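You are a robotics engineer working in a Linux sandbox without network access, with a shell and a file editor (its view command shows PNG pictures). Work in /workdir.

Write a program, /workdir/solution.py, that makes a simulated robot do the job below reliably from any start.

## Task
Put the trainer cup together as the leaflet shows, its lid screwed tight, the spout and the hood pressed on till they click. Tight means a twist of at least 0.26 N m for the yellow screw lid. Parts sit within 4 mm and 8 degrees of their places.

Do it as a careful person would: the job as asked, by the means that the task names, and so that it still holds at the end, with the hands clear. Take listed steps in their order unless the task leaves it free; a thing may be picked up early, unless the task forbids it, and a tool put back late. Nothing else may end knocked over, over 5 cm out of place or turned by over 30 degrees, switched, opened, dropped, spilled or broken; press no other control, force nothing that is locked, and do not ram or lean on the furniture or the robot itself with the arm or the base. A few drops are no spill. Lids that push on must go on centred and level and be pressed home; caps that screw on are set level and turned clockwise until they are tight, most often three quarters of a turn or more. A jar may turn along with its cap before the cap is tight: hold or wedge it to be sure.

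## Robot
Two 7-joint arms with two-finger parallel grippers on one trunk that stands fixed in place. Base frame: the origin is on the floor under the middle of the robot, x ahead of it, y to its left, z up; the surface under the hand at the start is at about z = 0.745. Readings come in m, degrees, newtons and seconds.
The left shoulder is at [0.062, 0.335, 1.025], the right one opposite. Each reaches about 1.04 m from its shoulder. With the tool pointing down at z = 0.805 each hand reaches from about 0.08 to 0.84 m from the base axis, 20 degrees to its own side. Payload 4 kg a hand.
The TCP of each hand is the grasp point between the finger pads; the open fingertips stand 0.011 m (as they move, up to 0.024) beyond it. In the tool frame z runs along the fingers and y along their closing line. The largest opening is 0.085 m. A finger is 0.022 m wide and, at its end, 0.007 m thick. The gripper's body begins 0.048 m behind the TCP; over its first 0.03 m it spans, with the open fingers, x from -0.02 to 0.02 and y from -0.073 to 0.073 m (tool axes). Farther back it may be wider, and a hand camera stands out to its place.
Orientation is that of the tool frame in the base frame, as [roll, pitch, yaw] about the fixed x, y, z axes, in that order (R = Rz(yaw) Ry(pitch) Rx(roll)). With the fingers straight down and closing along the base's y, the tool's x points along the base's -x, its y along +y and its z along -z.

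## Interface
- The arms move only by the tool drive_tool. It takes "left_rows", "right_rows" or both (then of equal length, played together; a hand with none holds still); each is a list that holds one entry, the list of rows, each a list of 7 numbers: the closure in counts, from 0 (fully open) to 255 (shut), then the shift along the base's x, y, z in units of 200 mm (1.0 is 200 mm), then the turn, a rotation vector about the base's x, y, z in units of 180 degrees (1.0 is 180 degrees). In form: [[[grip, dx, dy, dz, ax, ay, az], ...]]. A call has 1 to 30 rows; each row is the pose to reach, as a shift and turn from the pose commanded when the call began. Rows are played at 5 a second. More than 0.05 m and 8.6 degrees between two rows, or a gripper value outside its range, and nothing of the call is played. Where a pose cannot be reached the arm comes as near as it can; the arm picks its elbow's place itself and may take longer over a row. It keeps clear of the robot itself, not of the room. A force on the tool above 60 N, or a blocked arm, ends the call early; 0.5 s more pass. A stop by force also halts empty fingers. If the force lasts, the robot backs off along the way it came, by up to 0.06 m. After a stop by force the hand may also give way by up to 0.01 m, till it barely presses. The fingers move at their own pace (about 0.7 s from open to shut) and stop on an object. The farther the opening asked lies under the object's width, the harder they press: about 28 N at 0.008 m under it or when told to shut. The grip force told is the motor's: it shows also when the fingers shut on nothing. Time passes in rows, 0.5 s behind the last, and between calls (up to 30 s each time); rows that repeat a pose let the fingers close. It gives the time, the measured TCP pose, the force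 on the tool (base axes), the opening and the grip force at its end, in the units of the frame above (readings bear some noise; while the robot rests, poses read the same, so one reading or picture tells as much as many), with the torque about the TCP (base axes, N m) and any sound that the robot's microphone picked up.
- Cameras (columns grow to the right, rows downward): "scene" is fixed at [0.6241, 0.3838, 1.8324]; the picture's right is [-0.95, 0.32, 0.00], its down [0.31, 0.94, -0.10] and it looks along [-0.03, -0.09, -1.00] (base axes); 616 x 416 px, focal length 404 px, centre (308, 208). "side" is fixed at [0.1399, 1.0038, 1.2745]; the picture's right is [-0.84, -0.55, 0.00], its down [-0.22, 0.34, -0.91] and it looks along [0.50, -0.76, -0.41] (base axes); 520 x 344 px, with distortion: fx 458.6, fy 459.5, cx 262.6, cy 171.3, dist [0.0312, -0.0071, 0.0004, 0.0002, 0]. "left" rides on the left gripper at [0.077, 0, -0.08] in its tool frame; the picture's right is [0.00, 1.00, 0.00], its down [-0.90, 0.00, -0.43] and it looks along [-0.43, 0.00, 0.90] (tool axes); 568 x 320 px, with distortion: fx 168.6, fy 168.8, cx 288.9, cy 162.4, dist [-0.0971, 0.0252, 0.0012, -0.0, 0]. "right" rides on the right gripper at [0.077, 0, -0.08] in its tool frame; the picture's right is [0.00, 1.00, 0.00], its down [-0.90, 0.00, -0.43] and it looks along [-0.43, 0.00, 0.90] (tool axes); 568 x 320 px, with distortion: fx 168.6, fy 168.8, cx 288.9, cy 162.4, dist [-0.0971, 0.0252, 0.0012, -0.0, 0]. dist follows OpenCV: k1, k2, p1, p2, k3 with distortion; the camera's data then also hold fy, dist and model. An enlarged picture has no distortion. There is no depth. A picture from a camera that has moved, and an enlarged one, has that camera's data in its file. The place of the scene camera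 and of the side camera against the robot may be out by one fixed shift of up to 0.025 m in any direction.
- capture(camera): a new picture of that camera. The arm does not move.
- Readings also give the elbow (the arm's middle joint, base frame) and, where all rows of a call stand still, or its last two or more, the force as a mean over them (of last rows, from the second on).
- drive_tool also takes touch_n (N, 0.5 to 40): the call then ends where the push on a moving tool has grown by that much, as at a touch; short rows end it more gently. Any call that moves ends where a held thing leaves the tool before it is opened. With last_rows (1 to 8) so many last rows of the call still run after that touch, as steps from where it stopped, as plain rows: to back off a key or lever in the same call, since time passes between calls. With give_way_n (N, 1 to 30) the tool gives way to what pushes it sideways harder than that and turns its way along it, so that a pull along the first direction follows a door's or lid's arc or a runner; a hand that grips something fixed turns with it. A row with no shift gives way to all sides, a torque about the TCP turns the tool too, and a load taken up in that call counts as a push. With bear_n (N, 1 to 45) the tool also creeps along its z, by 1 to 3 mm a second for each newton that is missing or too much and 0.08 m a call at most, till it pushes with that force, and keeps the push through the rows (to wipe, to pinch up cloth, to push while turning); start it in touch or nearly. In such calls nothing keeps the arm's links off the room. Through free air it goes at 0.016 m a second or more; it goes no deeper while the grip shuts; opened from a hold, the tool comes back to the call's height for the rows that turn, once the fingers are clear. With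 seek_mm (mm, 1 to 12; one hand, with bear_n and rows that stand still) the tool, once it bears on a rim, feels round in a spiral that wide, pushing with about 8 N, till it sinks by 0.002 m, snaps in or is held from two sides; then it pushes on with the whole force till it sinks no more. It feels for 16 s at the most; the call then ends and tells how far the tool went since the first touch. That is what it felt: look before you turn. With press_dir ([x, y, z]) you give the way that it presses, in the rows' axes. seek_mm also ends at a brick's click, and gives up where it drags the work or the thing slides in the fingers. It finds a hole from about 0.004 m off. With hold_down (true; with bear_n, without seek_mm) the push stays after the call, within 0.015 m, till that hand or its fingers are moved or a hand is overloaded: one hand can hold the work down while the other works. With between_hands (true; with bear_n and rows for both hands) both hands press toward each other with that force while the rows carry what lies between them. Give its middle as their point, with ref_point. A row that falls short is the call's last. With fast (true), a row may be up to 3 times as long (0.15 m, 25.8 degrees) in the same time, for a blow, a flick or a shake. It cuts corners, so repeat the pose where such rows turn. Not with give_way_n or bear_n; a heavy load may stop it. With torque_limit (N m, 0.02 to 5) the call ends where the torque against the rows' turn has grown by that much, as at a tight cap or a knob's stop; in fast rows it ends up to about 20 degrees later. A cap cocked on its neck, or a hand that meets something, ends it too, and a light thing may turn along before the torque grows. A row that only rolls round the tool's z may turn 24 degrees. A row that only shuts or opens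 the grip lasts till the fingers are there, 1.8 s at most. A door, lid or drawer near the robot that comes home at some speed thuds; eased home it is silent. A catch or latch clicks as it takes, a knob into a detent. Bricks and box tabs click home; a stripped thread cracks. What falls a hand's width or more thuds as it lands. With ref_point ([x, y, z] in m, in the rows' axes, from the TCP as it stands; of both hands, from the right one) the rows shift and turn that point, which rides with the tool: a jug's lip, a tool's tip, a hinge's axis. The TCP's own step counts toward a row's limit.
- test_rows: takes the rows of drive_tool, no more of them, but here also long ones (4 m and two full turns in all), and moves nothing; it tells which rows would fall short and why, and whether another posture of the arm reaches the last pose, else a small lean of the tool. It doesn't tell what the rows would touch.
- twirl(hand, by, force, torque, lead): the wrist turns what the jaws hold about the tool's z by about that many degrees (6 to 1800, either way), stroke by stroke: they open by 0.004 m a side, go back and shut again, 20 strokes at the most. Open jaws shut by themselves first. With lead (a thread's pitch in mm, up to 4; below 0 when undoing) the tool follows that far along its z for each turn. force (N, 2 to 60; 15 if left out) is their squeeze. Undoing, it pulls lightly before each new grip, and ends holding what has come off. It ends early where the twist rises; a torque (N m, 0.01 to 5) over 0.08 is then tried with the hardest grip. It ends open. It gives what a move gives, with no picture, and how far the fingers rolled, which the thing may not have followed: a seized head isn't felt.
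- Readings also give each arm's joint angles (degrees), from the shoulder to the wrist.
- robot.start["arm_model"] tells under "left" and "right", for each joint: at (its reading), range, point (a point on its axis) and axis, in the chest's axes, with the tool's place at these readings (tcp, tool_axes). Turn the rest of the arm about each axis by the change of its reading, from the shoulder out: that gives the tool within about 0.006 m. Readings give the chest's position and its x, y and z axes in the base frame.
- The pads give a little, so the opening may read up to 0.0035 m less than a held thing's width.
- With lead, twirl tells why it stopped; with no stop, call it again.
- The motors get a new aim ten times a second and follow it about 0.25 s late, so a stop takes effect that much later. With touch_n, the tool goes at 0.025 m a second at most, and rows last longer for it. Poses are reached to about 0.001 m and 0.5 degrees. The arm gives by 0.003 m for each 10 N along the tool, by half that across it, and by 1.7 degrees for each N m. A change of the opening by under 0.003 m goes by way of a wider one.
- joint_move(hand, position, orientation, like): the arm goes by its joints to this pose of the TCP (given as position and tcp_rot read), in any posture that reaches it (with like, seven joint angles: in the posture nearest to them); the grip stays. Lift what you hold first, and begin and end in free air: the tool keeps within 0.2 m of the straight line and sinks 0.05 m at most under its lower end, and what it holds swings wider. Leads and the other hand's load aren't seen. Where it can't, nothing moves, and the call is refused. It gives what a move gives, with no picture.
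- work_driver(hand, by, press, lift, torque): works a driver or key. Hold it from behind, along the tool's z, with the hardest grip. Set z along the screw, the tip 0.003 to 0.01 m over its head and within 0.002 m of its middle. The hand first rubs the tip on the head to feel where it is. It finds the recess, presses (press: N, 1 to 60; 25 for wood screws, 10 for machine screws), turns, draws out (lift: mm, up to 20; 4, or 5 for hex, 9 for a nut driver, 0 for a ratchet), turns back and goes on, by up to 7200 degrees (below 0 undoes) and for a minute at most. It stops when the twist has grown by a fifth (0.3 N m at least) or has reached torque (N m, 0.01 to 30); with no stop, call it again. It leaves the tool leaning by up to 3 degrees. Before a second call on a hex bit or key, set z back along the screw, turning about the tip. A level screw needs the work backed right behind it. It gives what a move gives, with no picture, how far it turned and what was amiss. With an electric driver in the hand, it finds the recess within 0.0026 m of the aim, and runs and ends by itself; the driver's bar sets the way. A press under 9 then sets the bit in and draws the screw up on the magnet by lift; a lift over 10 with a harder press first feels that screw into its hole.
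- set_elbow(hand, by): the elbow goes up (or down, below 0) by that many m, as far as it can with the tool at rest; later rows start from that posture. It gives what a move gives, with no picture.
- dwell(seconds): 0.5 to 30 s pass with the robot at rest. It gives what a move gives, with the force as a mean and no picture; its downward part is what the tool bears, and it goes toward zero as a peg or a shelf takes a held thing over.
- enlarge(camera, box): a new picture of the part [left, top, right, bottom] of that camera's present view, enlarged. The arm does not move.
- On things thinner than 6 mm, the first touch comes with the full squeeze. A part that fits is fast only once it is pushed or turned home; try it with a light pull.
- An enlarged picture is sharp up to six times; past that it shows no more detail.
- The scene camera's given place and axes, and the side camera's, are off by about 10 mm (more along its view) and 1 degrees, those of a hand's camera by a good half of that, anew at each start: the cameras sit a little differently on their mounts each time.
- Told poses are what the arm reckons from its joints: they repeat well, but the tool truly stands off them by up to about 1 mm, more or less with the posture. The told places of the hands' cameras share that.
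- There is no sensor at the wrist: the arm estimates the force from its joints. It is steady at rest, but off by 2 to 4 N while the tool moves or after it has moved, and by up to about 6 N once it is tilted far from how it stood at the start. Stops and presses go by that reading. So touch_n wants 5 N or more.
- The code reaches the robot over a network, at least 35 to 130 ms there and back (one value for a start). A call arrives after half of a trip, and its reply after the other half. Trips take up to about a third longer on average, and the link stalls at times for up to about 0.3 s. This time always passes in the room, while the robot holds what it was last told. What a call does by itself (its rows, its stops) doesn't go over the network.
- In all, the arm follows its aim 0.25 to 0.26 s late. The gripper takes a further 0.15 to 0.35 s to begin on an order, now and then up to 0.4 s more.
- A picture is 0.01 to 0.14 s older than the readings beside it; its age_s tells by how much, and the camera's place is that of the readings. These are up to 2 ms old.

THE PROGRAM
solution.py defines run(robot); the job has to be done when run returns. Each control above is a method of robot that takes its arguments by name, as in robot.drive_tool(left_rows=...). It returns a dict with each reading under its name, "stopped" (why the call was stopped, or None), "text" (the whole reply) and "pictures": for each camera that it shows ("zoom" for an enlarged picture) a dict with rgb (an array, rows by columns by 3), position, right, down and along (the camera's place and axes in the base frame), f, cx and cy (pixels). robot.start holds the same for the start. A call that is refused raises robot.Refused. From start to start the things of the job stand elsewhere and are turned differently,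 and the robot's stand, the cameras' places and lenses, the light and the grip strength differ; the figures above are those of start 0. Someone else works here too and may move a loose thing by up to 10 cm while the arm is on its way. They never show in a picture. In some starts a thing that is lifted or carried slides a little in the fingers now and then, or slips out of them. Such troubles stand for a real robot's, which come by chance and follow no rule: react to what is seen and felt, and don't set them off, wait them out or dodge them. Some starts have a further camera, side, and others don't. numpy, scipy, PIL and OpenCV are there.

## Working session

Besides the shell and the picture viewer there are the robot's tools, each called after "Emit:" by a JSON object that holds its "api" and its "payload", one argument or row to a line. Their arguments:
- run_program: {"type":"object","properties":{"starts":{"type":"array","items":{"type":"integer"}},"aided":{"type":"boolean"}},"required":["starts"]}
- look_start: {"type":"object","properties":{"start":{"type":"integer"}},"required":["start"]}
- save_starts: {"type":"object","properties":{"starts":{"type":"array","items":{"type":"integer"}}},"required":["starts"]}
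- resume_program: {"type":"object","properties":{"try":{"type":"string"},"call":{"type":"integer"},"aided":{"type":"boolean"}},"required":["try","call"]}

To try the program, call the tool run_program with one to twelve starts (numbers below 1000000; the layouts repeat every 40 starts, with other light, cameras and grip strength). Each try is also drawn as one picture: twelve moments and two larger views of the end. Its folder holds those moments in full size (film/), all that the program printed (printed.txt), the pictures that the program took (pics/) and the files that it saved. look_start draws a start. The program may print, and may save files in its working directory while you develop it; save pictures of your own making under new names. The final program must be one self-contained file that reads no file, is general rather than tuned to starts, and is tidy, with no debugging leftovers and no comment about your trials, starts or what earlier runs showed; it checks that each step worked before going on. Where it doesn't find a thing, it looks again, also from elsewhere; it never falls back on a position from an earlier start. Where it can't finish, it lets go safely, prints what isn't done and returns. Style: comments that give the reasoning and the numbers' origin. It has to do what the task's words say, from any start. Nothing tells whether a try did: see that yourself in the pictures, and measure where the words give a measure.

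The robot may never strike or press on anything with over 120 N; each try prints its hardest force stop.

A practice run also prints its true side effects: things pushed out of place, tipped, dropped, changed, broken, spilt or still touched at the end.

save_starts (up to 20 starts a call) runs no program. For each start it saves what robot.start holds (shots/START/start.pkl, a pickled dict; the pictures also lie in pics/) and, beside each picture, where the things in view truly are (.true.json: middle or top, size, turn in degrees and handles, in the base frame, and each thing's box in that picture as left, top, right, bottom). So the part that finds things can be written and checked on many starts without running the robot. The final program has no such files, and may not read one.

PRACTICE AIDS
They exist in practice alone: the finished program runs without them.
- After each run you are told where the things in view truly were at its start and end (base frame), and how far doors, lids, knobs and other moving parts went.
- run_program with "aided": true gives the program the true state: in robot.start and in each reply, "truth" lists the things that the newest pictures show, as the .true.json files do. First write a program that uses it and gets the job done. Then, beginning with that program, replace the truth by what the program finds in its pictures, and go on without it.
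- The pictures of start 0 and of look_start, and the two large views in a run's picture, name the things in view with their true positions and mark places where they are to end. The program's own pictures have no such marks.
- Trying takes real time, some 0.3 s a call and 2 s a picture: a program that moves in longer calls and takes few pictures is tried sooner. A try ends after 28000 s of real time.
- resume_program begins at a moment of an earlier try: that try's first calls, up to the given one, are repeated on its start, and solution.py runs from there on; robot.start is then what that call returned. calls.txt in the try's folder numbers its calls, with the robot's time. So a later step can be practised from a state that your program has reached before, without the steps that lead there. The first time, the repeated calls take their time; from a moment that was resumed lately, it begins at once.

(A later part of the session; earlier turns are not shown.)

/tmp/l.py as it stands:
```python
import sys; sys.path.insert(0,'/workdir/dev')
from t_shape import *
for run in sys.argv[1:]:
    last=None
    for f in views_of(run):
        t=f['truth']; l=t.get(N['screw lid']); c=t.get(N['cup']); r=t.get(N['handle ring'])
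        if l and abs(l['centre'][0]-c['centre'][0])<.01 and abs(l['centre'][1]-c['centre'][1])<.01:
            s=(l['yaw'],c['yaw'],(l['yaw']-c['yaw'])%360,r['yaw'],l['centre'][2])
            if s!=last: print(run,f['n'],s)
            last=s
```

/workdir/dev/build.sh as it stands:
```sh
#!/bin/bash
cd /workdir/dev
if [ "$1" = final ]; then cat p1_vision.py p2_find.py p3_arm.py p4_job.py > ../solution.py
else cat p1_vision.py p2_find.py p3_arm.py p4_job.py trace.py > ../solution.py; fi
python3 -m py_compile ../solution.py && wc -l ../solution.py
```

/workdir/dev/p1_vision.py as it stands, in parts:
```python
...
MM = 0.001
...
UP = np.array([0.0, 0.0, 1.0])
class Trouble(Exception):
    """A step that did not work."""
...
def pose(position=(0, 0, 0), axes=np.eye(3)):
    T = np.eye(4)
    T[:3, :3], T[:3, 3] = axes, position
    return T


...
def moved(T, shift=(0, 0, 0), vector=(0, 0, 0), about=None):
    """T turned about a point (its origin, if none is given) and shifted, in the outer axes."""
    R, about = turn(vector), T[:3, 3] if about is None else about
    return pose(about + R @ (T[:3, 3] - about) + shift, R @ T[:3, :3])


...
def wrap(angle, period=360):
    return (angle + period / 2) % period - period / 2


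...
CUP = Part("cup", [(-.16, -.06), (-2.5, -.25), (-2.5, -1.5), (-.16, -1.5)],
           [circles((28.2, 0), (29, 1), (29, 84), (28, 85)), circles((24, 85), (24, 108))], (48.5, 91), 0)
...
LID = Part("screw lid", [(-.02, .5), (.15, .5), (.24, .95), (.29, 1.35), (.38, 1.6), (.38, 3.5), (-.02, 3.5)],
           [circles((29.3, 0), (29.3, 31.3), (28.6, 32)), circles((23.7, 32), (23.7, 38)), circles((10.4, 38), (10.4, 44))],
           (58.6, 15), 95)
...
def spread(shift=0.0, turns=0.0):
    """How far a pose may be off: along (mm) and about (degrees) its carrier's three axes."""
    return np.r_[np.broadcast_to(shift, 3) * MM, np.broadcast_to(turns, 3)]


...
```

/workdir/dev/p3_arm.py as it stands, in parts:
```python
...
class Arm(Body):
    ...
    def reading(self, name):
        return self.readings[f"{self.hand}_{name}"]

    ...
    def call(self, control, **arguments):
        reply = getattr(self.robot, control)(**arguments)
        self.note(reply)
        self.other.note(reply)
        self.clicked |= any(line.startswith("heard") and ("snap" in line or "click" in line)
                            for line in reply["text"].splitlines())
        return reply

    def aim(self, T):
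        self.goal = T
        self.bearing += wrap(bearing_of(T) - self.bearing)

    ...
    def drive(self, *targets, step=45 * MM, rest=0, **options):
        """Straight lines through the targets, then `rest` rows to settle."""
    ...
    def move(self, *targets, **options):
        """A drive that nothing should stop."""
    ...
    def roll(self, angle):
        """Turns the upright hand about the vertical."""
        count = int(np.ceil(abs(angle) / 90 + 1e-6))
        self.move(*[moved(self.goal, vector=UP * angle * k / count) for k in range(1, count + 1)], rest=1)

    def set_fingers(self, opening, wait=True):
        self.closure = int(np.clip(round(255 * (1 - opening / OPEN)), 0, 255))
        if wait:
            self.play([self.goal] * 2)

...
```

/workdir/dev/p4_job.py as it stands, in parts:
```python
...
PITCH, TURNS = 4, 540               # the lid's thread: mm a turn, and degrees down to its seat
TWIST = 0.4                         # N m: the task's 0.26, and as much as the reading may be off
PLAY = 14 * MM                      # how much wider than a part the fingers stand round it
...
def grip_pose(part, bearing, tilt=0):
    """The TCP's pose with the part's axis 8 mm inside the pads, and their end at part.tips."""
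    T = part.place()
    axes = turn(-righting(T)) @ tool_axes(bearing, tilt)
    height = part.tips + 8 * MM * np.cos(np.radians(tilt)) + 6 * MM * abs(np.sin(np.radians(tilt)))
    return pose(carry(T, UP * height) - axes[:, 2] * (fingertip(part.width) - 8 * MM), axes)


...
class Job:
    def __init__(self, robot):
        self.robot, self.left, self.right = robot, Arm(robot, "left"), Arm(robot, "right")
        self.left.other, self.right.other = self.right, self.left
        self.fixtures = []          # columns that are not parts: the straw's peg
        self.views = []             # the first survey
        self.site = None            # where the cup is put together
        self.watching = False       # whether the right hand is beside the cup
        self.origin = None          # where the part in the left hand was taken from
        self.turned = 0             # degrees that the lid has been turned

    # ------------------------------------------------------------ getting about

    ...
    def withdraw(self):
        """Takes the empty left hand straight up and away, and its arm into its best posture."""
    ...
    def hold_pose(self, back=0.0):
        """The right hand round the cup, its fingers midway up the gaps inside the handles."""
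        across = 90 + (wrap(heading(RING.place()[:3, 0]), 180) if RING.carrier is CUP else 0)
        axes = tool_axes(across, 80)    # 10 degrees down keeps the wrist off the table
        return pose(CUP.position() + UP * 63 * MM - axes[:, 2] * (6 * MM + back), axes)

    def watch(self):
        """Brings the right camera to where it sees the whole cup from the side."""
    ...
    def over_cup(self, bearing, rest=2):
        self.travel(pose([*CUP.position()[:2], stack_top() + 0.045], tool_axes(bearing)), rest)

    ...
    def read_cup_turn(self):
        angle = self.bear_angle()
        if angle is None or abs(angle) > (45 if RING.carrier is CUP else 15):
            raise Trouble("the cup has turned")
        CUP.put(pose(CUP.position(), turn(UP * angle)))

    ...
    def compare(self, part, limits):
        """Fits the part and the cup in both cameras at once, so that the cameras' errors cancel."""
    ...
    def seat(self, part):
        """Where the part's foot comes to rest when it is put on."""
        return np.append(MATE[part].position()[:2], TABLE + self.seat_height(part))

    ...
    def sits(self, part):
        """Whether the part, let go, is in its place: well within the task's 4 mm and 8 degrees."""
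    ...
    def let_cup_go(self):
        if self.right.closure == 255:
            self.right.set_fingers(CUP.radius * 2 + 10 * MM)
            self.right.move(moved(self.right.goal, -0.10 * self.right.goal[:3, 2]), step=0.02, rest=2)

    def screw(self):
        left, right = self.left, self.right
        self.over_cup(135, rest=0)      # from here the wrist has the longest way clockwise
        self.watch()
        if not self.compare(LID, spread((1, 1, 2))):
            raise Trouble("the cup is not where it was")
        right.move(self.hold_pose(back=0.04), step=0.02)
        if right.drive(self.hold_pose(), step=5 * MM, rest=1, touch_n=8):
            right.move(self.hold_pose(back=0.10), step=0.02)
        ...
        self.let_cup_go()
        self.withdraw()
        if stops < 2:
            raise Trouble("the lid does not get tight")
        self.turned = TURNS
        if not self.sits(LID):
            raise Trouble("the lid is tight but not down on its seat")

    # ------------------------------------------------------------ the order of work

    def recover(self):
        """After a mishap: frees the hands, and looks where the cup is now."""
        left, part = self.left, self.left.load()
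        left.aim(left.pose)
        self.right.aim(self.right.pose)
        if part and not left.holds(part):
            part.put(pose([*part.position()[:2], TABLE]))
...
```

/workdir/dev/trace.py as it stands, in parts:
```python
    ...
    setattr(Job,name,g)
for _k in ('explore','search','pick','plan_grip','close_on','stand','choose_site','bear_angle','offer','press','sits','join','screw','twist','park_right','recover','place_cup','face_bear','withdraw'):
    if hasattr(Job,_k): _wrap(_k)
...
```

```bash
cd /workdir
python3 - <<'EOF'
p='/workdir/dev/p4_job.py'; s=open(p).read()
a=s.index("    def screw(self):"); b=s.index("    # ------------------------------------------------------------ the order of work")
s=s[:a]+'''    def hold_cup(self):
        right = self.right
        right.move(self.hold_pose(back=0.04), step=0.02)
        if right.drive(self.hold_pose(), step=5 * MM, rest=1, touch_n=8):
            right.move(self.hold_pose(back=0.10), step=0.02)
            raise Trouble("the right hand cannot get round the cup")
        right.set_fingers(0)
        if abs(right.reading("opening") - 2 * CUP.radius) > 3.5 * MM:
            raise Trouble("the right hand has not got hold of the cup")

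    def run_down(self):
        """Spins the lid down its thread, to 15 degrees before the seat."""
        left = self.left
        while self.turned < TURNS - 20:
            reply = left.call("twirl", hand="left", by=TURNS - 15 - self.turned, force=20, torque=TIGHT, lead=PITCH)
            self.turned += reply["fingers rolled"]
            left.aim(left.pose)
            left.bearing = wrap(left.bearing + 10) - 10
            if reply["fingers rolled"] < 5:
                raise Trouble("the lid has jammed on its thread")
        if left.bearing < -60:
            left.roll(-left.bearing)

    def twist(self):
        """The torque between the hands, with some offset. One reading is 0.1 N m off, so it takes five."""
        readings = [self.left.call("dwell", seconds=0.5) for _ in range(5)]
        return np.mean([reply["left_torque"][2] - reply["right_torque"][2] for reply in readings]) / 2

    def tighten(self):
        """Turns on in steps that add 0.2 N m at most, till the twist is surely enough.

        A weak grip lets the cup slip not far above that, so the hand also presses it on the table.
        """
        left = self.left
        left.set_fingers(0)
        slack, twists = [self.twist()], []
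        while left.bearing > -150 and np.sum(np.greater(twists, 0.2)) < 7:
            left.move(moved(left.goal, vector=-5 * UP), bear_n=7)
            self.turned += 5
            if self.turned < TURNS:
                slack.append(self.twist())
                continue
            twists.append(self.twist() - np.mean(slack))
            # The twist only grows, so the mean of the last few may stand in, with less margin.
            if any(np.mean(twists[-k:]) > TIGHT + 0.15 / k for k in range(1, len(twists) + 1)):
                return True
        return False

    def screw(self):
        left = self.left
        if not self.tight:
            self.over_cup(135, rest=0)      # from here the wrist has the longest way clockwise
            self.watch()
            self.read_cup_turn()
            if not self.compare(LID, spread((1, 1, 2))):
                raise Trouble("the cup is not where it was")
            self.hold_cup()
            left.set_fingers(LID.width + PLAY, wait=False)
            if left.drive(grip_pose(LID, 135), step=5 * MM, rest=1, touch_n=6):
                raise Trouble("the left hand cannot get round the lid")
            self.run_down()
            self.tight = self.tighten()
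            LID.pose = pose([*LID.pose[:2, 3], LID.seat])
            left.set_fingers(LID.width + PLAY)
            self.let_cup_go()
            self.withdraw()
        if not self.tight:
            raise Trouble("the lid does not get tight")
        if not self.sits(LID):
            raise Trouble("the lid is tight but not down on its seat")

'''+s[b:]
s=s.replace("TWIST = 0.4                         # N m: the task's 0.26, and as much as the reading may be off","TIGHT = 0.26                        # N m, from the task")
s=s.replace("        self.turned = 0             # degrees that the lid has been turned\n","        self.turned = 0             # degrees that the lid has been turned\n        self.tight = False\n")
s=s.replace("        self.views = []             # the first survey\n","        self.views = []             # the first survey\n        self.sightings = []         # the parts in it\n")
open(p,'w').write(s)
EOF
sed -i "s/'place_cup','face_bear'/'tighten','place_cup','face_bear'/" dev/trace.py; cp /tmp/l.py dev/t_lid.py; dev/build.sh
```

```text
1370 ../solution.py
```

Emit:
{"api": "run_program", "payload": {
  "starts": [81,82,83,85,87,88,89,90],
  "aided": true
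}}

```text
start 81: the program ran to its end; ended at 511 s after 333 calls; force stops 2, the hardest at 86 N; side effects: trainer spout is still touched; picture: runs/026_start81/film.png
truly, at the start (base frame, m): blue trainer cup middle [0.5, 0.177, 0.799], turned 129.0 degrees; orange handle ring middle [0.449, 0.526, 0.775], turned 132.0 degrees; green fruit basket middle [0.431, 0.314, 0.777], turned -128.0 degrees; white inner straw middle [0.579, 0.424, 0.813], turned 77.0 degrees; pink seal ring middle [0.43, 0.0, 0.753], turned 15.0 degrees; yellow screw lid middle [0.553, -0.116, 0.767], turned 50.0 degrees; teal spout middle [0.417, 0.15, 0.763], turned 75.0 degrees; purple hood middle [0.606, -0.03, 0.772], turned 90.0 degrees; cream tray middle [0.545, 0.478, 0.764], turned -103.0 degrees; white tray middle [0.561, 0.015, 0.751], turned -90.0 degrees
truly, at the end (base frame, m): blue trainer cup middle [0.395, 0.072, 0.8], turned 28.0 degrees; orange handle ring middle [0.396, 0.073, 0.81], turned -147.0 degrees; green fruit basket middle [0.397, 0.073, 0.832], turned -93.0 degrees; white inner straw middle [0.395, 0.073, 0.819], turned 98.0 degrees; pink seal ring middle [0.398, 0.074, 0.863], turned 136.0 degrees; yellow screw lid middle [0.397, 0.075, 0.863], turned -47.0 degrees; teal spout middle [0.398, 0.076, 0.891], turned 145.0 degrees; purple hood middle [0.606, -0.03, 0.772], turned 90.0 degrees; white tray middle [0.561, 0.015, 0.751], turned -90.0 degrees; trainer cup leaflet middle [0.794, 0.23, 0.878], turned -90.0 degrees
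the spout: the spout does not sit right
the spout: the spout is nowhere to be seen
the spout: the spout or the cup is not where it should be
the spout: the left hand was stopped in row 12 (left hand): the force on the tool passed its limit at 86 N (the readings are from after the stop); the commanded pose is now the measured one
Clearing the hands: the left hand was stopped in row 5 (left hand): the force on the tool passed its limit at 60 N (the readings are from after the stop); the commanded pose is now the measured one
Not done: the spout, the hood
real 1392 cpu 20

start 82: the program ran to its end; ended at 385 s after 264 calls; force stops 0; side effects: none; picture: runs/026_start82/film.png
truly, at the start (base frame, m): blue trainer cup middle [0.562, 0.276, 0.799], turned -11.0 degrees; orange handle ring middle [0.504, 0.573, 0.775], turned 115.0 degrees; green fruit basket middle [0.714, 0.681, 0.777], turned 154.0 degrees; white inner straw middle [0.656, 0.5, 0.813], turned 90.0 degrees; pink seal ring middle [0.67, 0.331, 0.751], turned -55.0 degrees; yellow screw lid middle [0.519, 0.375, 0.767], turned -75.0 degrees; teal spout middle [0.606, -0.02, 0.763], turned -133.0 degrees; purple hood middle [0.552, 0.054, 0.772], turned 65.0 degrees; cream tray middle [0.611, 0.545, 0.764], turned -90.0 degrees; white tray middle [0.611, 0.115, 0.751], turned -90.0 degrees
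truly, at the end (base frame, m): blue trainer cup middle [0.284, 0.215, 0.799], turned -10.0 degrees; orange handle ring middle [0.284, 0.215, 0.809], turned -8.0 degrees; green fruit basket middle [0.283, 0.215, 0.83], turned 116.0 degrees; white inner straw middle [0.283, 0.216, 0.817], turned 64.0 degrees; pink seal ring middle [0.283, 0.214, 0.862], turned -36.0 degrees; yellow screw lid middle [0.284, 0.215, 0.862], turned 82.0 degrees; teal spout middle [0.284, 0.215, 0.89], turned -102.0 degrees; purple hood middle [0.284, 0.215, 0.895], turned 94.0 degrees; cream tray middle [0.611, 0.545, 0.764], turned -90.0 degrees; trainer cup leaflet middle [0.836, 0.315, 0.878], turned -90.0 degrees; white tray middle [0.611, 0.115, 0.751], turned -90.0 degrees
The trainer cup is together.
real 1183 cpu 19

start 83: the program ran to its end; ended at 621 s after 425 calls; force stops 1, the hardest at 68 N; side effects: none; picture: runs/026_start83/film.png
truly, at the start (base frame, m): blue trainer cup middle [0.512, 0.221, 0.799], turned -103.0 degrees; orange handle ring middle [0.463, 0.344, 0.773], turned 134.0 degrees; green fruit basket middle [0.554, 0.499, 0.78], turned 91.0 degrees; white inner straw middle [0.603, 0.401, 0.813], turned 102.0 degrees; pink seal ring middle [0.649, -0.113, 0.751], turned -162.0 degrees; yellow screw lid middle [0.546, -0.126, 0.767], turned 97.0 degrees; teal spout middle [0.415, 0.088, 0.763], turned 142.0 degrees; purple hood middle [0.626, 0.078, 0.772], turned -122.0 degrees; white tray middle [0.561, 0.015, 0.751], turned -78.0 degrees; cream tray middle [0.55, 0.436, 0.764], turned -78.0 degrees
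truly, at the end (base frame, m): blue trainer cup middle [0.39, 0.137, 0.774], turned 79.0 degrees; orange handle ring middle [0.401, 0.136, 0.773], turned -101.0 degrees; green fruit basket middle [0.421, 0.131, 0.774], turned 79.0 degrees; white inner straw middle [0.411, 0.133, 0.773], turned -95.0 degrees; pink seal ring middle [0.452, 0.125, 0.774], turned -101.0 degrees; yellow screw lid middle [0.452, 0.125, 0.774], turned 79.0 degrees; teal spout middle [0.479, 0.119, 0.774], turned -101.0 degrees; purple hood middle [0.681, 0.084, 0.772], turned -73.0 degrees; cream tray middle [0.55, 0.436, 0.764], turned -78.0 degrees; white tray middle [0.561, 0.015, 0.751], turned -78.0 degrees
standing the cup: the cup is not where it was put
the hood: the hood or the cup is not where it should be
the hood: the left hand was stopped in row 10 (left hand): the force on the tool passed its limit at 68 N (the readings are from after the stop); the commanded pose is now the measured one
the hood: the hood could not be picked up
the hood: the hood could not be picked up
Not done: the hood
real 1619 cpu 27

start 85: the program ran to its end; ended at 387 s after 260 calls; force stops 0; side effects: none; picture: runs/026_start85/film.png
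truly, at the start (base frame, m): blue trainer cup middle [0.563, 0.352, 0.799], turned -139.0 degrees; orange handle ring middle [0.438, 0.329, 0.773], turned -23.0 degrees; green fruit basket middle [0.597, 0.697, 0.78], turned 118.0 degrees; white inner straw middle [0.563, 0.583, 0.813], turned 84.0 degrees; pink seal ring middle [0.415, 0.215, 0.751], turned 131.0 degrees; yellow screw lid middle [0.591, 0.024, 0.767], turned 56.0 degrees; teal spout middle [0.552, 0.224, 0.767], turned 71.0 degrees; purple hood middle [0.705, 0.107, 0.768], turned 69.0 degrees; cream tray middle [0.523, 0.633, 0.764], turned -96.0 degrees; white tray middle [0.561, 0.165, 0.751], turned -90.0 degrees; trainer cup leaflet middle [0.797, 0.372, 0.878], turned -91.0 degrees
truly, at the end (base frame, m): blue trainer cup middle [0.282, 0.149, 0.799], turned 0.0 degrees; orange handle ring middle [0.283, 0.15, 0.809], turned 1.0 degrees; green fruit basket middle [0.283, 0.148, 0.83], turned 82.0 degrees; white inner straw middle [0.282, 0.148, 0.817], turned 57.0 degrees; pink seal ring middle [0.283, 0.149, 0.862], turned 147.0 degrees; yellow screw lid middle [0.282, 0.149, 0.862], turned -108.0 degrees; teal spout middle [0.282, 0.149, 0.89], turned 66.0 degrees; purple hood middle [0.282, 0.149, 0.895], turned 88.0 degrees; cream tray middle [0.523, 0.633, 0.764], turned -96.0 degrees; trainer cup leaflet middle [0.797, 0.374, 0.878], turned -91.0 degrees; white tray middle [0.561, 0.165, 0.751], turned -90.0 degrees
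The trainer cup is together.
real 1125 cpu 20

start 87: the program ran to its end; ended at 441 s after 286 calls; force stops 0; side effects: none; picture: runs/026_start87/film.png
truly, at the start (base frame, m): blue trainer cup middle [0.708, 0.278, 0.799], turned 135.0 degrees; orange handle ring middle [0.509, 0.479, 0.773], turned 74.0 degrees; green fruit basket middle [0.613, 0.44, 0.78], turned 145.0 degrees; white inner straw middle [0.686, 0.396, 0.813], turned 85.0 degrees; pink seal ring middle [0.604, -0.103, 0.754], turned 66.0 degrees; yellow screw lid middle [0.609, 0.162, 0.767], turned 177.0 degrees; teal spout middle [0.605, 0.064, 0.767], turned -107.0 degrees; purple hood middle [0.71, 0.165, 0.768], turned 82.0 degrees; white tray middle [0.661, 0.015, 0.751], turned -90.0 degrees; cream tray middle [0.646, 0.445, 0.764], turned -95.0 degrees
truly, at the end (base frame, m): blue trainer cup middle [0.398, 0.208, 0.799], turned -1.0 degrees; orange handle ring middle [0.398, 0.207, 0.809], turned -1.0 degrees; green fruit basket middle [0.398, 0.208, 0.83], turned 133.0 degrees; white inner straw middle [0.398, 0.209, 0.817], turned 77.0 degrees; pink seal ring middle [0.398, 0.208, 0.862], turned 62.0 degrees; yellow screw lid middle [0.398, 0.208, 0.862], turned 0.0 degrees; teal spout middle [0.398, 0.208, 0.89], turned -90.0 degrees; purple hood middle [0.398, 0.208, 0.895], turned 97.0 degrees; cream tray middle [0.646, 0.445, 0.764], turned -95.0 degrees
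standing the cup: the cup is not where it was put
The trainer cup is together.
real 1221 cpu 20

start 88: the program ran to its end; ended at 418 s after 288 calls; force stops 0; side effects: none; picture: runs/026_start88/film.png
truly, at the start (base frame, m): blue trainer cup middle [0.716, 0.364, 0.799], turned -122.0 degrees; orange handle ring middle [0.507, 0.442, 0.775], turned -158.0 degrees; green fruit basket middle [0.645, 0.664, 0.777], turned -91.0 degrees; white inner straw middle [0.69, 0.488, 0.813], turned 84.0 degrees; pink seal ring middle [0.712, 0.15, 0.755], turned 163.0 degrees; yellow screw lid middle [0.497, 0.29, 0.767], turned 6.0 degrees; teal spout middle [0.691, 0.272, 0.763], turned 133.0 degrees; purple hood middle [0.759, -0.03, 0.768], turned 55.0 degrees; white tray middle [0.657, 0.125, 0.751], turned -93.0 degrees
truly, at the end (base frame, m): blue trainer cup middle [0.386, 0.188, 0.799], turned -14.0 degrees; orange handle ring middle [0.386, 0.189, 0.809], turned 166.0 degrees; green fruit basket middle [0.387, 0.188, 0.83], turned -134.0 degrees; white inner straw middle [0.387, 0.188, 0.817], turned 52.0 degrees; pink seal ring middle [0.387, 0.187, 0.862], turned 165.0 degrees; yellow screw lid middle [0.386, 0.188, 0.862], turned 169.0 degrees; teal spout middle [0.386, 0.188, 0.89], turned 139.0 degrees; purple hood middle [0.386, 0.188, 0.895], turned 82.0 degrees; cream tray middle [0.65, 0.537, 0.764], turned -96.0 degrees; white tray middle [0.657, 0.125, 0.751], turned -93.0 degrees
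The trainer cup is together.
real 1275 cpu 20

start 89: the program ran to its end; ended at 466 s after 322 calls; force stops 0; side effects: none; picture: runs/026_start89/film.png
truly, at the start (base frame, m): blue trainer cup middle [0.708, 0.204, 0.799], turned -70.0 degrees; orange handle ring middle [0.635, 0.315, 0.773], turned -167.0 degrees; green fruit basket middle [0.603, 0.41, 0.78], turned -92.0 degrees; white inner straw middle [0.706, 0.4, 0.813], turned 90.0 degrees; pink seal ring middle [0.596, 0.177, 0.751], turned 77.0 degrees; yellow screw lid middle [0.631, -0.005, 0.771], turned -129.0 degrees; teal spout middle [0.518, 0.045, 0.763], turned -159.0 degrees; purple hood middle [0.651, -0.114, 0.768], turned -122.0 degrees; cream tray middle [0.661, 0.445, 0.764], turned -90.0 degrees
truly, at the end (base frame, m): blue trainer cup middle [0.384, 0.212, 0.799], turned -3.0 degrees; orange handle ring middle [0.383, 0.212, 0.809], turned 177.0 degrees; green fruit basket middle [0.383, 0.213, 0.83], turned -112.0 degrees; white inner straw middle [0.383, 0.214, 0.817], turned 59.0 degrees; pink seal ring middle [0.383, 0.214, 0.862], turned 99.0 degrees; yellow screw lid middle [0.384, 0.212, 0.862], turned 65.0 degrees; teal spout middle [0.384, 0.212, 0.89], turned -113.0 degrees; purple hood middle [0.384, 0.212, 0.895], turned -84.0 degrees; cream tray middle [0.661, 0.445, 0.764], turned -90.0 degrees
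the fruit basket: the fruit basket does not go on
The trainer cup is together.
real 1344 cpu 22

start 90: the program ran to its end; ended at 442 s after 284 calls; force stops 0; side effects: none; picture: runs/026_start90/film.png
truly, at the start (base frame, m): blue trainer cup middle [0.501, 0.292, 0.799], turned 86.0 degrees; orange handle ring middle [0.616, 0.632, 0.775], turned 87.0 degrees; green fruit basket middle [0.531, 0.417, 0.777], turned -65.0 degrees; white inner straw middle [0.645, 0.529, 0.813], turned 100.0 degrees; pink seal ring middle [0.482, 0.156, 0.754], turned -101.0 degrees; yellow screw lid middle [0.685, -0.025, 0.767], turned -67.0 degrees; teal spout middle [0.587, 0.283, 0.763], turned -103.0 degrees; purple hood middle [0.685, 0.304, 0.768], turned -110.0 degrees
truly, at the end (base frame, m): blue trainer cup middle [0.275, 0.213, 0.799], turned -4.0 degrees; orange handle ring middle [0.275, 0.213, 0.809], turned -2.0 degrees; green fruit basket middle [0.274, 0.213, 0.83], turned -82.0 degrees; white inner straw middle [0.274, 0.214, 0.817], turned 79.0 degrees; pink seal ring middle [0.274, 0.213, 0.862], turned -14.0 degrees; yellow screw lid middle [0.275, 0.213, 0.862], turned 131.0 degrees; teal spout middle [0.275, 0.213, 0.89], turned -99.0 degrees; purple hood middle [0.275, 0.213, 0.895], turned -99.0 degrees; cream tray middle [0.593, 0.566, 0.764], turned -80.0 degrees; trainer cup leaflet middle [0.842, 0.307, 0.878], turned -89.0 degrees; white tray middle [0.611, 0.115, 0.751], turned -90.0 degrees
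the hood: the left hand was stopped in row 8 (left hand): the held thing left the tool; the commanded pose is now the measured one
The trainer cup is together.
real 1268 cpu 20
```

```bash
cd /workdir && python3 dev/t_lid.py $(cd runs; ls -d 026_*) | awk '{r=$1; v=$5; gsub(/[(,)]/,"",v); z=$7; gsub(/[(,)]/,"",z); if(z=="0.868") s[r]=v; if (z=="0.862" && !(r in e)) e[r]=v} END{for(r in s) print r, 360+((s[r]-e[r])+360)%360}' | sort; for s in 81 82 83 85 87 88 89 90; do echo $s $(grep "< twist" runs/026_start$s/trace.txt | sed 's/.*(\(.*\))/\1/' | cut -c1-5) $(grep -ho " o5[0-9].[0-9] g[1-9][0-9]" runs/026_start$s/trace.txt | tail -3|head -1); done; grep -v "cam \[" runs/026_start81/trace.txt | cut -c1-210 | awk '/> join spout/{p=1} p' | head -75
```

```text
026_start81 551
026_start82 550
026_start83 549
026_start85 550
026_start87 553
026_start88 552
026_start89 552
026_start90 548
81 -0.24 -0.27 -0.22 -0.19 -0.01 0.137 -0.13 0.012 0.321 o58.9 g28
82 0.126 0.099 0.139 0.198 0.073 0.317 0.433 0.602 o53.7 g21
83 -0.25 -0.29 -0.24 -0.29 -0.10 0.075 0.208 o52.8 g28
85 -0.05 -0.03 -0.09 0.007 0.230 0.349 o54.1 g26
87 0.037 0.039 -0.08 0.053 0.156 0.371 0.829 o53.6 g34
88 -0.12 -0.15 -0.12 -0.09 0.164 0.219 0.124 0.147 0.495 o53.6 g27
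89 0.044 0.19 0.215 0.236 0.167 0.382 0.759 o53.6 g38
90 -0.16 -0.09 -0.00 -0.10 0.183 0.273 0.39 o53.1 g21
 352.1 #225  > join spout
 352.1 #225   > pick spout
 352.1 #225    > plan_grip spout
 352.1 #225    < plan_grip [418. 152. 789.] b-27 t0
 352.1 #225    > park_right
 355.9 #226     . drive r 13  [ 399.9  -50.7 1000. ] o67.5 g0 F [ 0.7 -0.9 -2. ] q [-19  40 -20 126 100 -69 -17]  
 363.4 #227     . joint r 0  [ 320.5 -350.  1000.4] o67.5 g0 F [ 0.3 -1.7 -0.5] q [-13  -3  -8 118  -1  64  36]  
 366.6 #228    . drive l 9  [417.8 152.3 878.9] o25.1 g0 F [-0.4 -0.2 -0.4] q [ 12  26 -19 109  11  46 -10]  
 366.6 #229    locate cup False [283.5 213.9 745. ] lean 0 err[0.5 0.9 0. ] tilt 0.0/0 yaw -2.2/-3.0
 366.6 #229    locate spout True [418.3 151.2 745. ] lean 0 err[1.3 1.2 0. ] tilt 0.0/0
 366.6 #230    FIT 42 sp0.95
 366.6 #230          spout [418.7 151.2 746.2] lean 0.2 err[1.8 1.2 1.2] tilt 0.2/0 
 366.6 #230    > plan_grip spout
 366.6 #230    < plan_grip [419. 151. 792.] b-27 t0
 368.1 #231    . drive l 3  [417.4 150.6 815.8] o25.1 g0 F [-0.9 -0.2 -0.6] q [ 15  33 -16 113  14  37 -13]  
 370.1 #232    . drive l 7 {'touch_n': 6} [417.9 151.  792.1] o25.1 g0 F [-1.5 -0.9 -0.8] q [ 16  36 -14 114  16  33 -14]  
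 370.1 #232    > close_on spout
 370.1 #233     FIT 43 sp0.00
 370.1 #233           spout [418.7 151.2 747. ] lean 0.2 err[22.8 76.2  2. ] tilt 0.2/0 
 370.1 #233    < close_on False
 371.5 #234    . drive l 3  [417.4 151.4 852.7] o25.1 g0 F [-1.4  0.5 -0.7] q [ 14  29 -17 111  12  42 -11]  
 371.5 #234    > plan_grip spout
 371.5 #234    < plan_grip [419. 151. 792.] b-27 t0
 373.1 #235    . drive l 5  [417.6 150.9 882.8] o25.1 g0 F [-0.8 -0.1 -1.8] q [ 13  26 -18 108  11  48 -10]  
 373.1 #236    locate cup False [283.5 213.9 745. ] lean 0 err[0.5 0.9 0. ] tilt 0.0/0 yaw -2.2/-3.0
 373.1 #236    locate spout True [396.7  75.2 745. ] lean 0 err[0.7 0.2 0. ] tilt 0.0/0
 373.1 #236    > plan_grip spout
 373.1 #236    < plan_grip [397.  75. 791.] b-38 t0
 375.1 #237    . drive l 6  [395.4  75.1 880.9] o25.1 g0 F [-1.  -1.1 -0.2] q [ 22  28 -21 105  13  48 -11]  
 375.1 #238    locate cup False [283.5 213.9 745. ] lean 0 err[0.5 0.9 0. ] tilt 0.0/0 yaw -2.2/-3.0
 375.1 #238    locate spout True [396.7  75.5 745. ] lean 0 err[0.7 0.5 0. ] tilt 0.0/0
 375.1 #238    locate hood False [607.1 -29.3 748. ] lean 0 err[ 1.   0.8 -1. ] tilt 0.2/0
 375.1 #239    FIT 44 sp0.95
 375.1 #239          spout [397.3  75.5 746.2] lean 0.1 err[1.3 0.5 1.2] tilt 0.1/0 
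 375.1 #239    > plan_grip spout
 375.1 #239    < plan_grip [397.  75. 792.] b-38 t0
 376.6 #240    . drive l 3  [397.3  75.  814.4] o25.1 g0 F [-0.9  0.1 -1. ] q [ 25  36 -18 108  17  39 -15]  
 378.6 #241    . drive l 7 {'touch_n': 6} [396.7  75.4 790.5] o25.1 g0 F [-0.9  1.   0. ] q [ 26  38 -16 110  18  35 -16]  
 378.6 #241    > close_on spout
 378.6 #242     FIT 45 sp1.00
 378.6 #242           spout [396.4  75.9 744.8] lean 0.2 err[ 0.5  0.9 -0.2] tilt 0.2/0 
 380.3 #243     . drive l 2  [396.7  75.4 790.7] o10.5 g29 F [-1.   0.4  0.8] q [ 26  38 -16 110  18  35 -16]  
 381.2 #244     . drive l 2  [396.8  75.1 810.8] o10.5 g28 F [-0.4  0.4 -1.5] q [ 25  36 -18 109  17  38 -15]  
 381.2 #244    < close_on True
 381.2 #244   > offer spout [0. 0. 0.]
 384.4 #245    . drive l 13  [283.4 213.5 949.3] o10.5 g29 F [-1.2  0.2 -1. ] q [ 12   1 -16 126   0  54 -28]  
 392.0 #246    . joint r 0  [ 399.9  -50.3 1000.5] o67.5 g0 F [ 1.1 -2.5 -1.4] q [-17  40 -18 126  99 -71 -17]  
 395.8 #247    . drive r 16  [276.4 109.9 825.6] o67.5 g0 F [ 1.2 -2.7 -0.3] q [ 14  78 -24 138  52 -78  42]  
 395.8 #249    FIT 46 sp0.79 sp0.95 cu0.97 cu0.00 ri0.57 ri0.48 ba0.00 ba0.00 ri0.00 ri0.00 li0.94 li1.00
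 395.8 #249          spout [283.8 214.8 904.7] lean 1.6 err[1.3 1.8 0.7] tilt 1.6/1 held [ 0.1 -0.5 20.3] [ 1.3 -0.2]
 395.8 #249          cup [283.6 213.5 745. ] lean 0.0 err[0.6 0.5 0. ] tilt 0.0/0 yaw -2.2/-3.0 
 397.9 #250    . drive l 4  [282.3 213.5 937.9] o10.5 g29 F [-0.9  0.  -0.2] q [ 12   1 -16 128   1  50 -29]  
 397.9 #252    FIT 47 sp0.85 sp0.98 cu0.97 cu0.00 ri0.60 ri0.45 ba0.00 ba0.00 ri0.00 ri0.00 li0.97 li1.00
 397.9 #252          spout [283.9 214.4 892.9] lean 0.5 err[1.  1.5 0.9] tilt 0.5/1 held [ 0.2 -0.9 20.4] [ 1.6 -0.4]
 397.9 #252          cup [283.6 213.6 745. ] lean 0.0 err[0.6 0.6 0. ] tilt 0.0/0 yaw -2.2/-3.0 
 399.6 #253    . drive l 3  [282.4 213.4 936.9] o10.5 g29 F [-1.5 -0.3  0. ] q [ 12   0 -16 129   1  49 -29]  
 401.3 #254    . drive l 5 {'touch_n': 6} [282.2 212.9 917.8] o10.5 g28 F [-2.   0.1 -0.4] q [ 12   3 -17 131   2  45 -31] stopped in row 5 (left hand): the force on the tool changed by as much as was asked; th
 401.3 #254   < offer np.True_
 401.3 #254   > press
 402.1 #255    . drive l 1  [282.3 213.  917.8] o10.5 g29 F [-2.3  0.  -0.9] q [ 12   3 -17 131   2  45 -31]  
 402.1 #255   < press True
 403.7 #256   . drive l 2  [282.3 213.  917.8] o25.7 g0 F [-2.   0.4 -0.6] q [ 12   3 -17 131   2  45 -31]  
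 403.7 #256   > sits spout
 405.3 #257    . drive l 5  [283.4 213.6 953.3] o25.7 g0 F [-1.5  0.2 -0.6] q [ 12   0 -16 126   0  55 -28]  
 405.3 #259    FIT 48 sp0.96 sp0.40 cu0.97 cu0.00 ri0.57 ri0.46 ba0.00 ba0.00 ri0.00 ri0.00 li0.91 li0.94
 405.3 #259          spout [282.7 211.1 872.8] lean 3.8 err[ 0.6 -0.7  0.8] tilt 3.8/0 
 405.3 #259          cup [282.6 213.9 745. ] lean 0.0 err[0.6 0.9 0. ] tilt 0.0/0 yaw -2.2/-3.0 
 405.3 #259   < sits np.False_
 405.3 #259  !  join Trouble('the spout does not sit right')
 405.3 #259  > recover
 405.3 #259   > withdraw
 407.0 #260    . drive l 3  [283.  214.3 974.5] o25.7 g0 F [-0.5 -0.7 -1. ] q [ 11  -2 -16 123   0  59 -27]  
 408.0 #261    . drive l 2  [ 282.7  214.4 1040.4] o25.7 g0 F [-1.8 -0.8 -0.5] q [ 11  -7 -14 114  -2  73 -25]  
 410.1 #262    . joint l 0  [ 480.   400.5 1039.8] o25.7 g0 F [-1.6 -0.1 -0.7] q [-5 17  7 88 -2 76  2]  
 412.6 #263   . drive l 10  [ 357.6  243.8 1044.8] o25.7 g0 F [-0.7 -0.2 -0.7] q [ 12  -4  -7 111   3  65 -19]  
```

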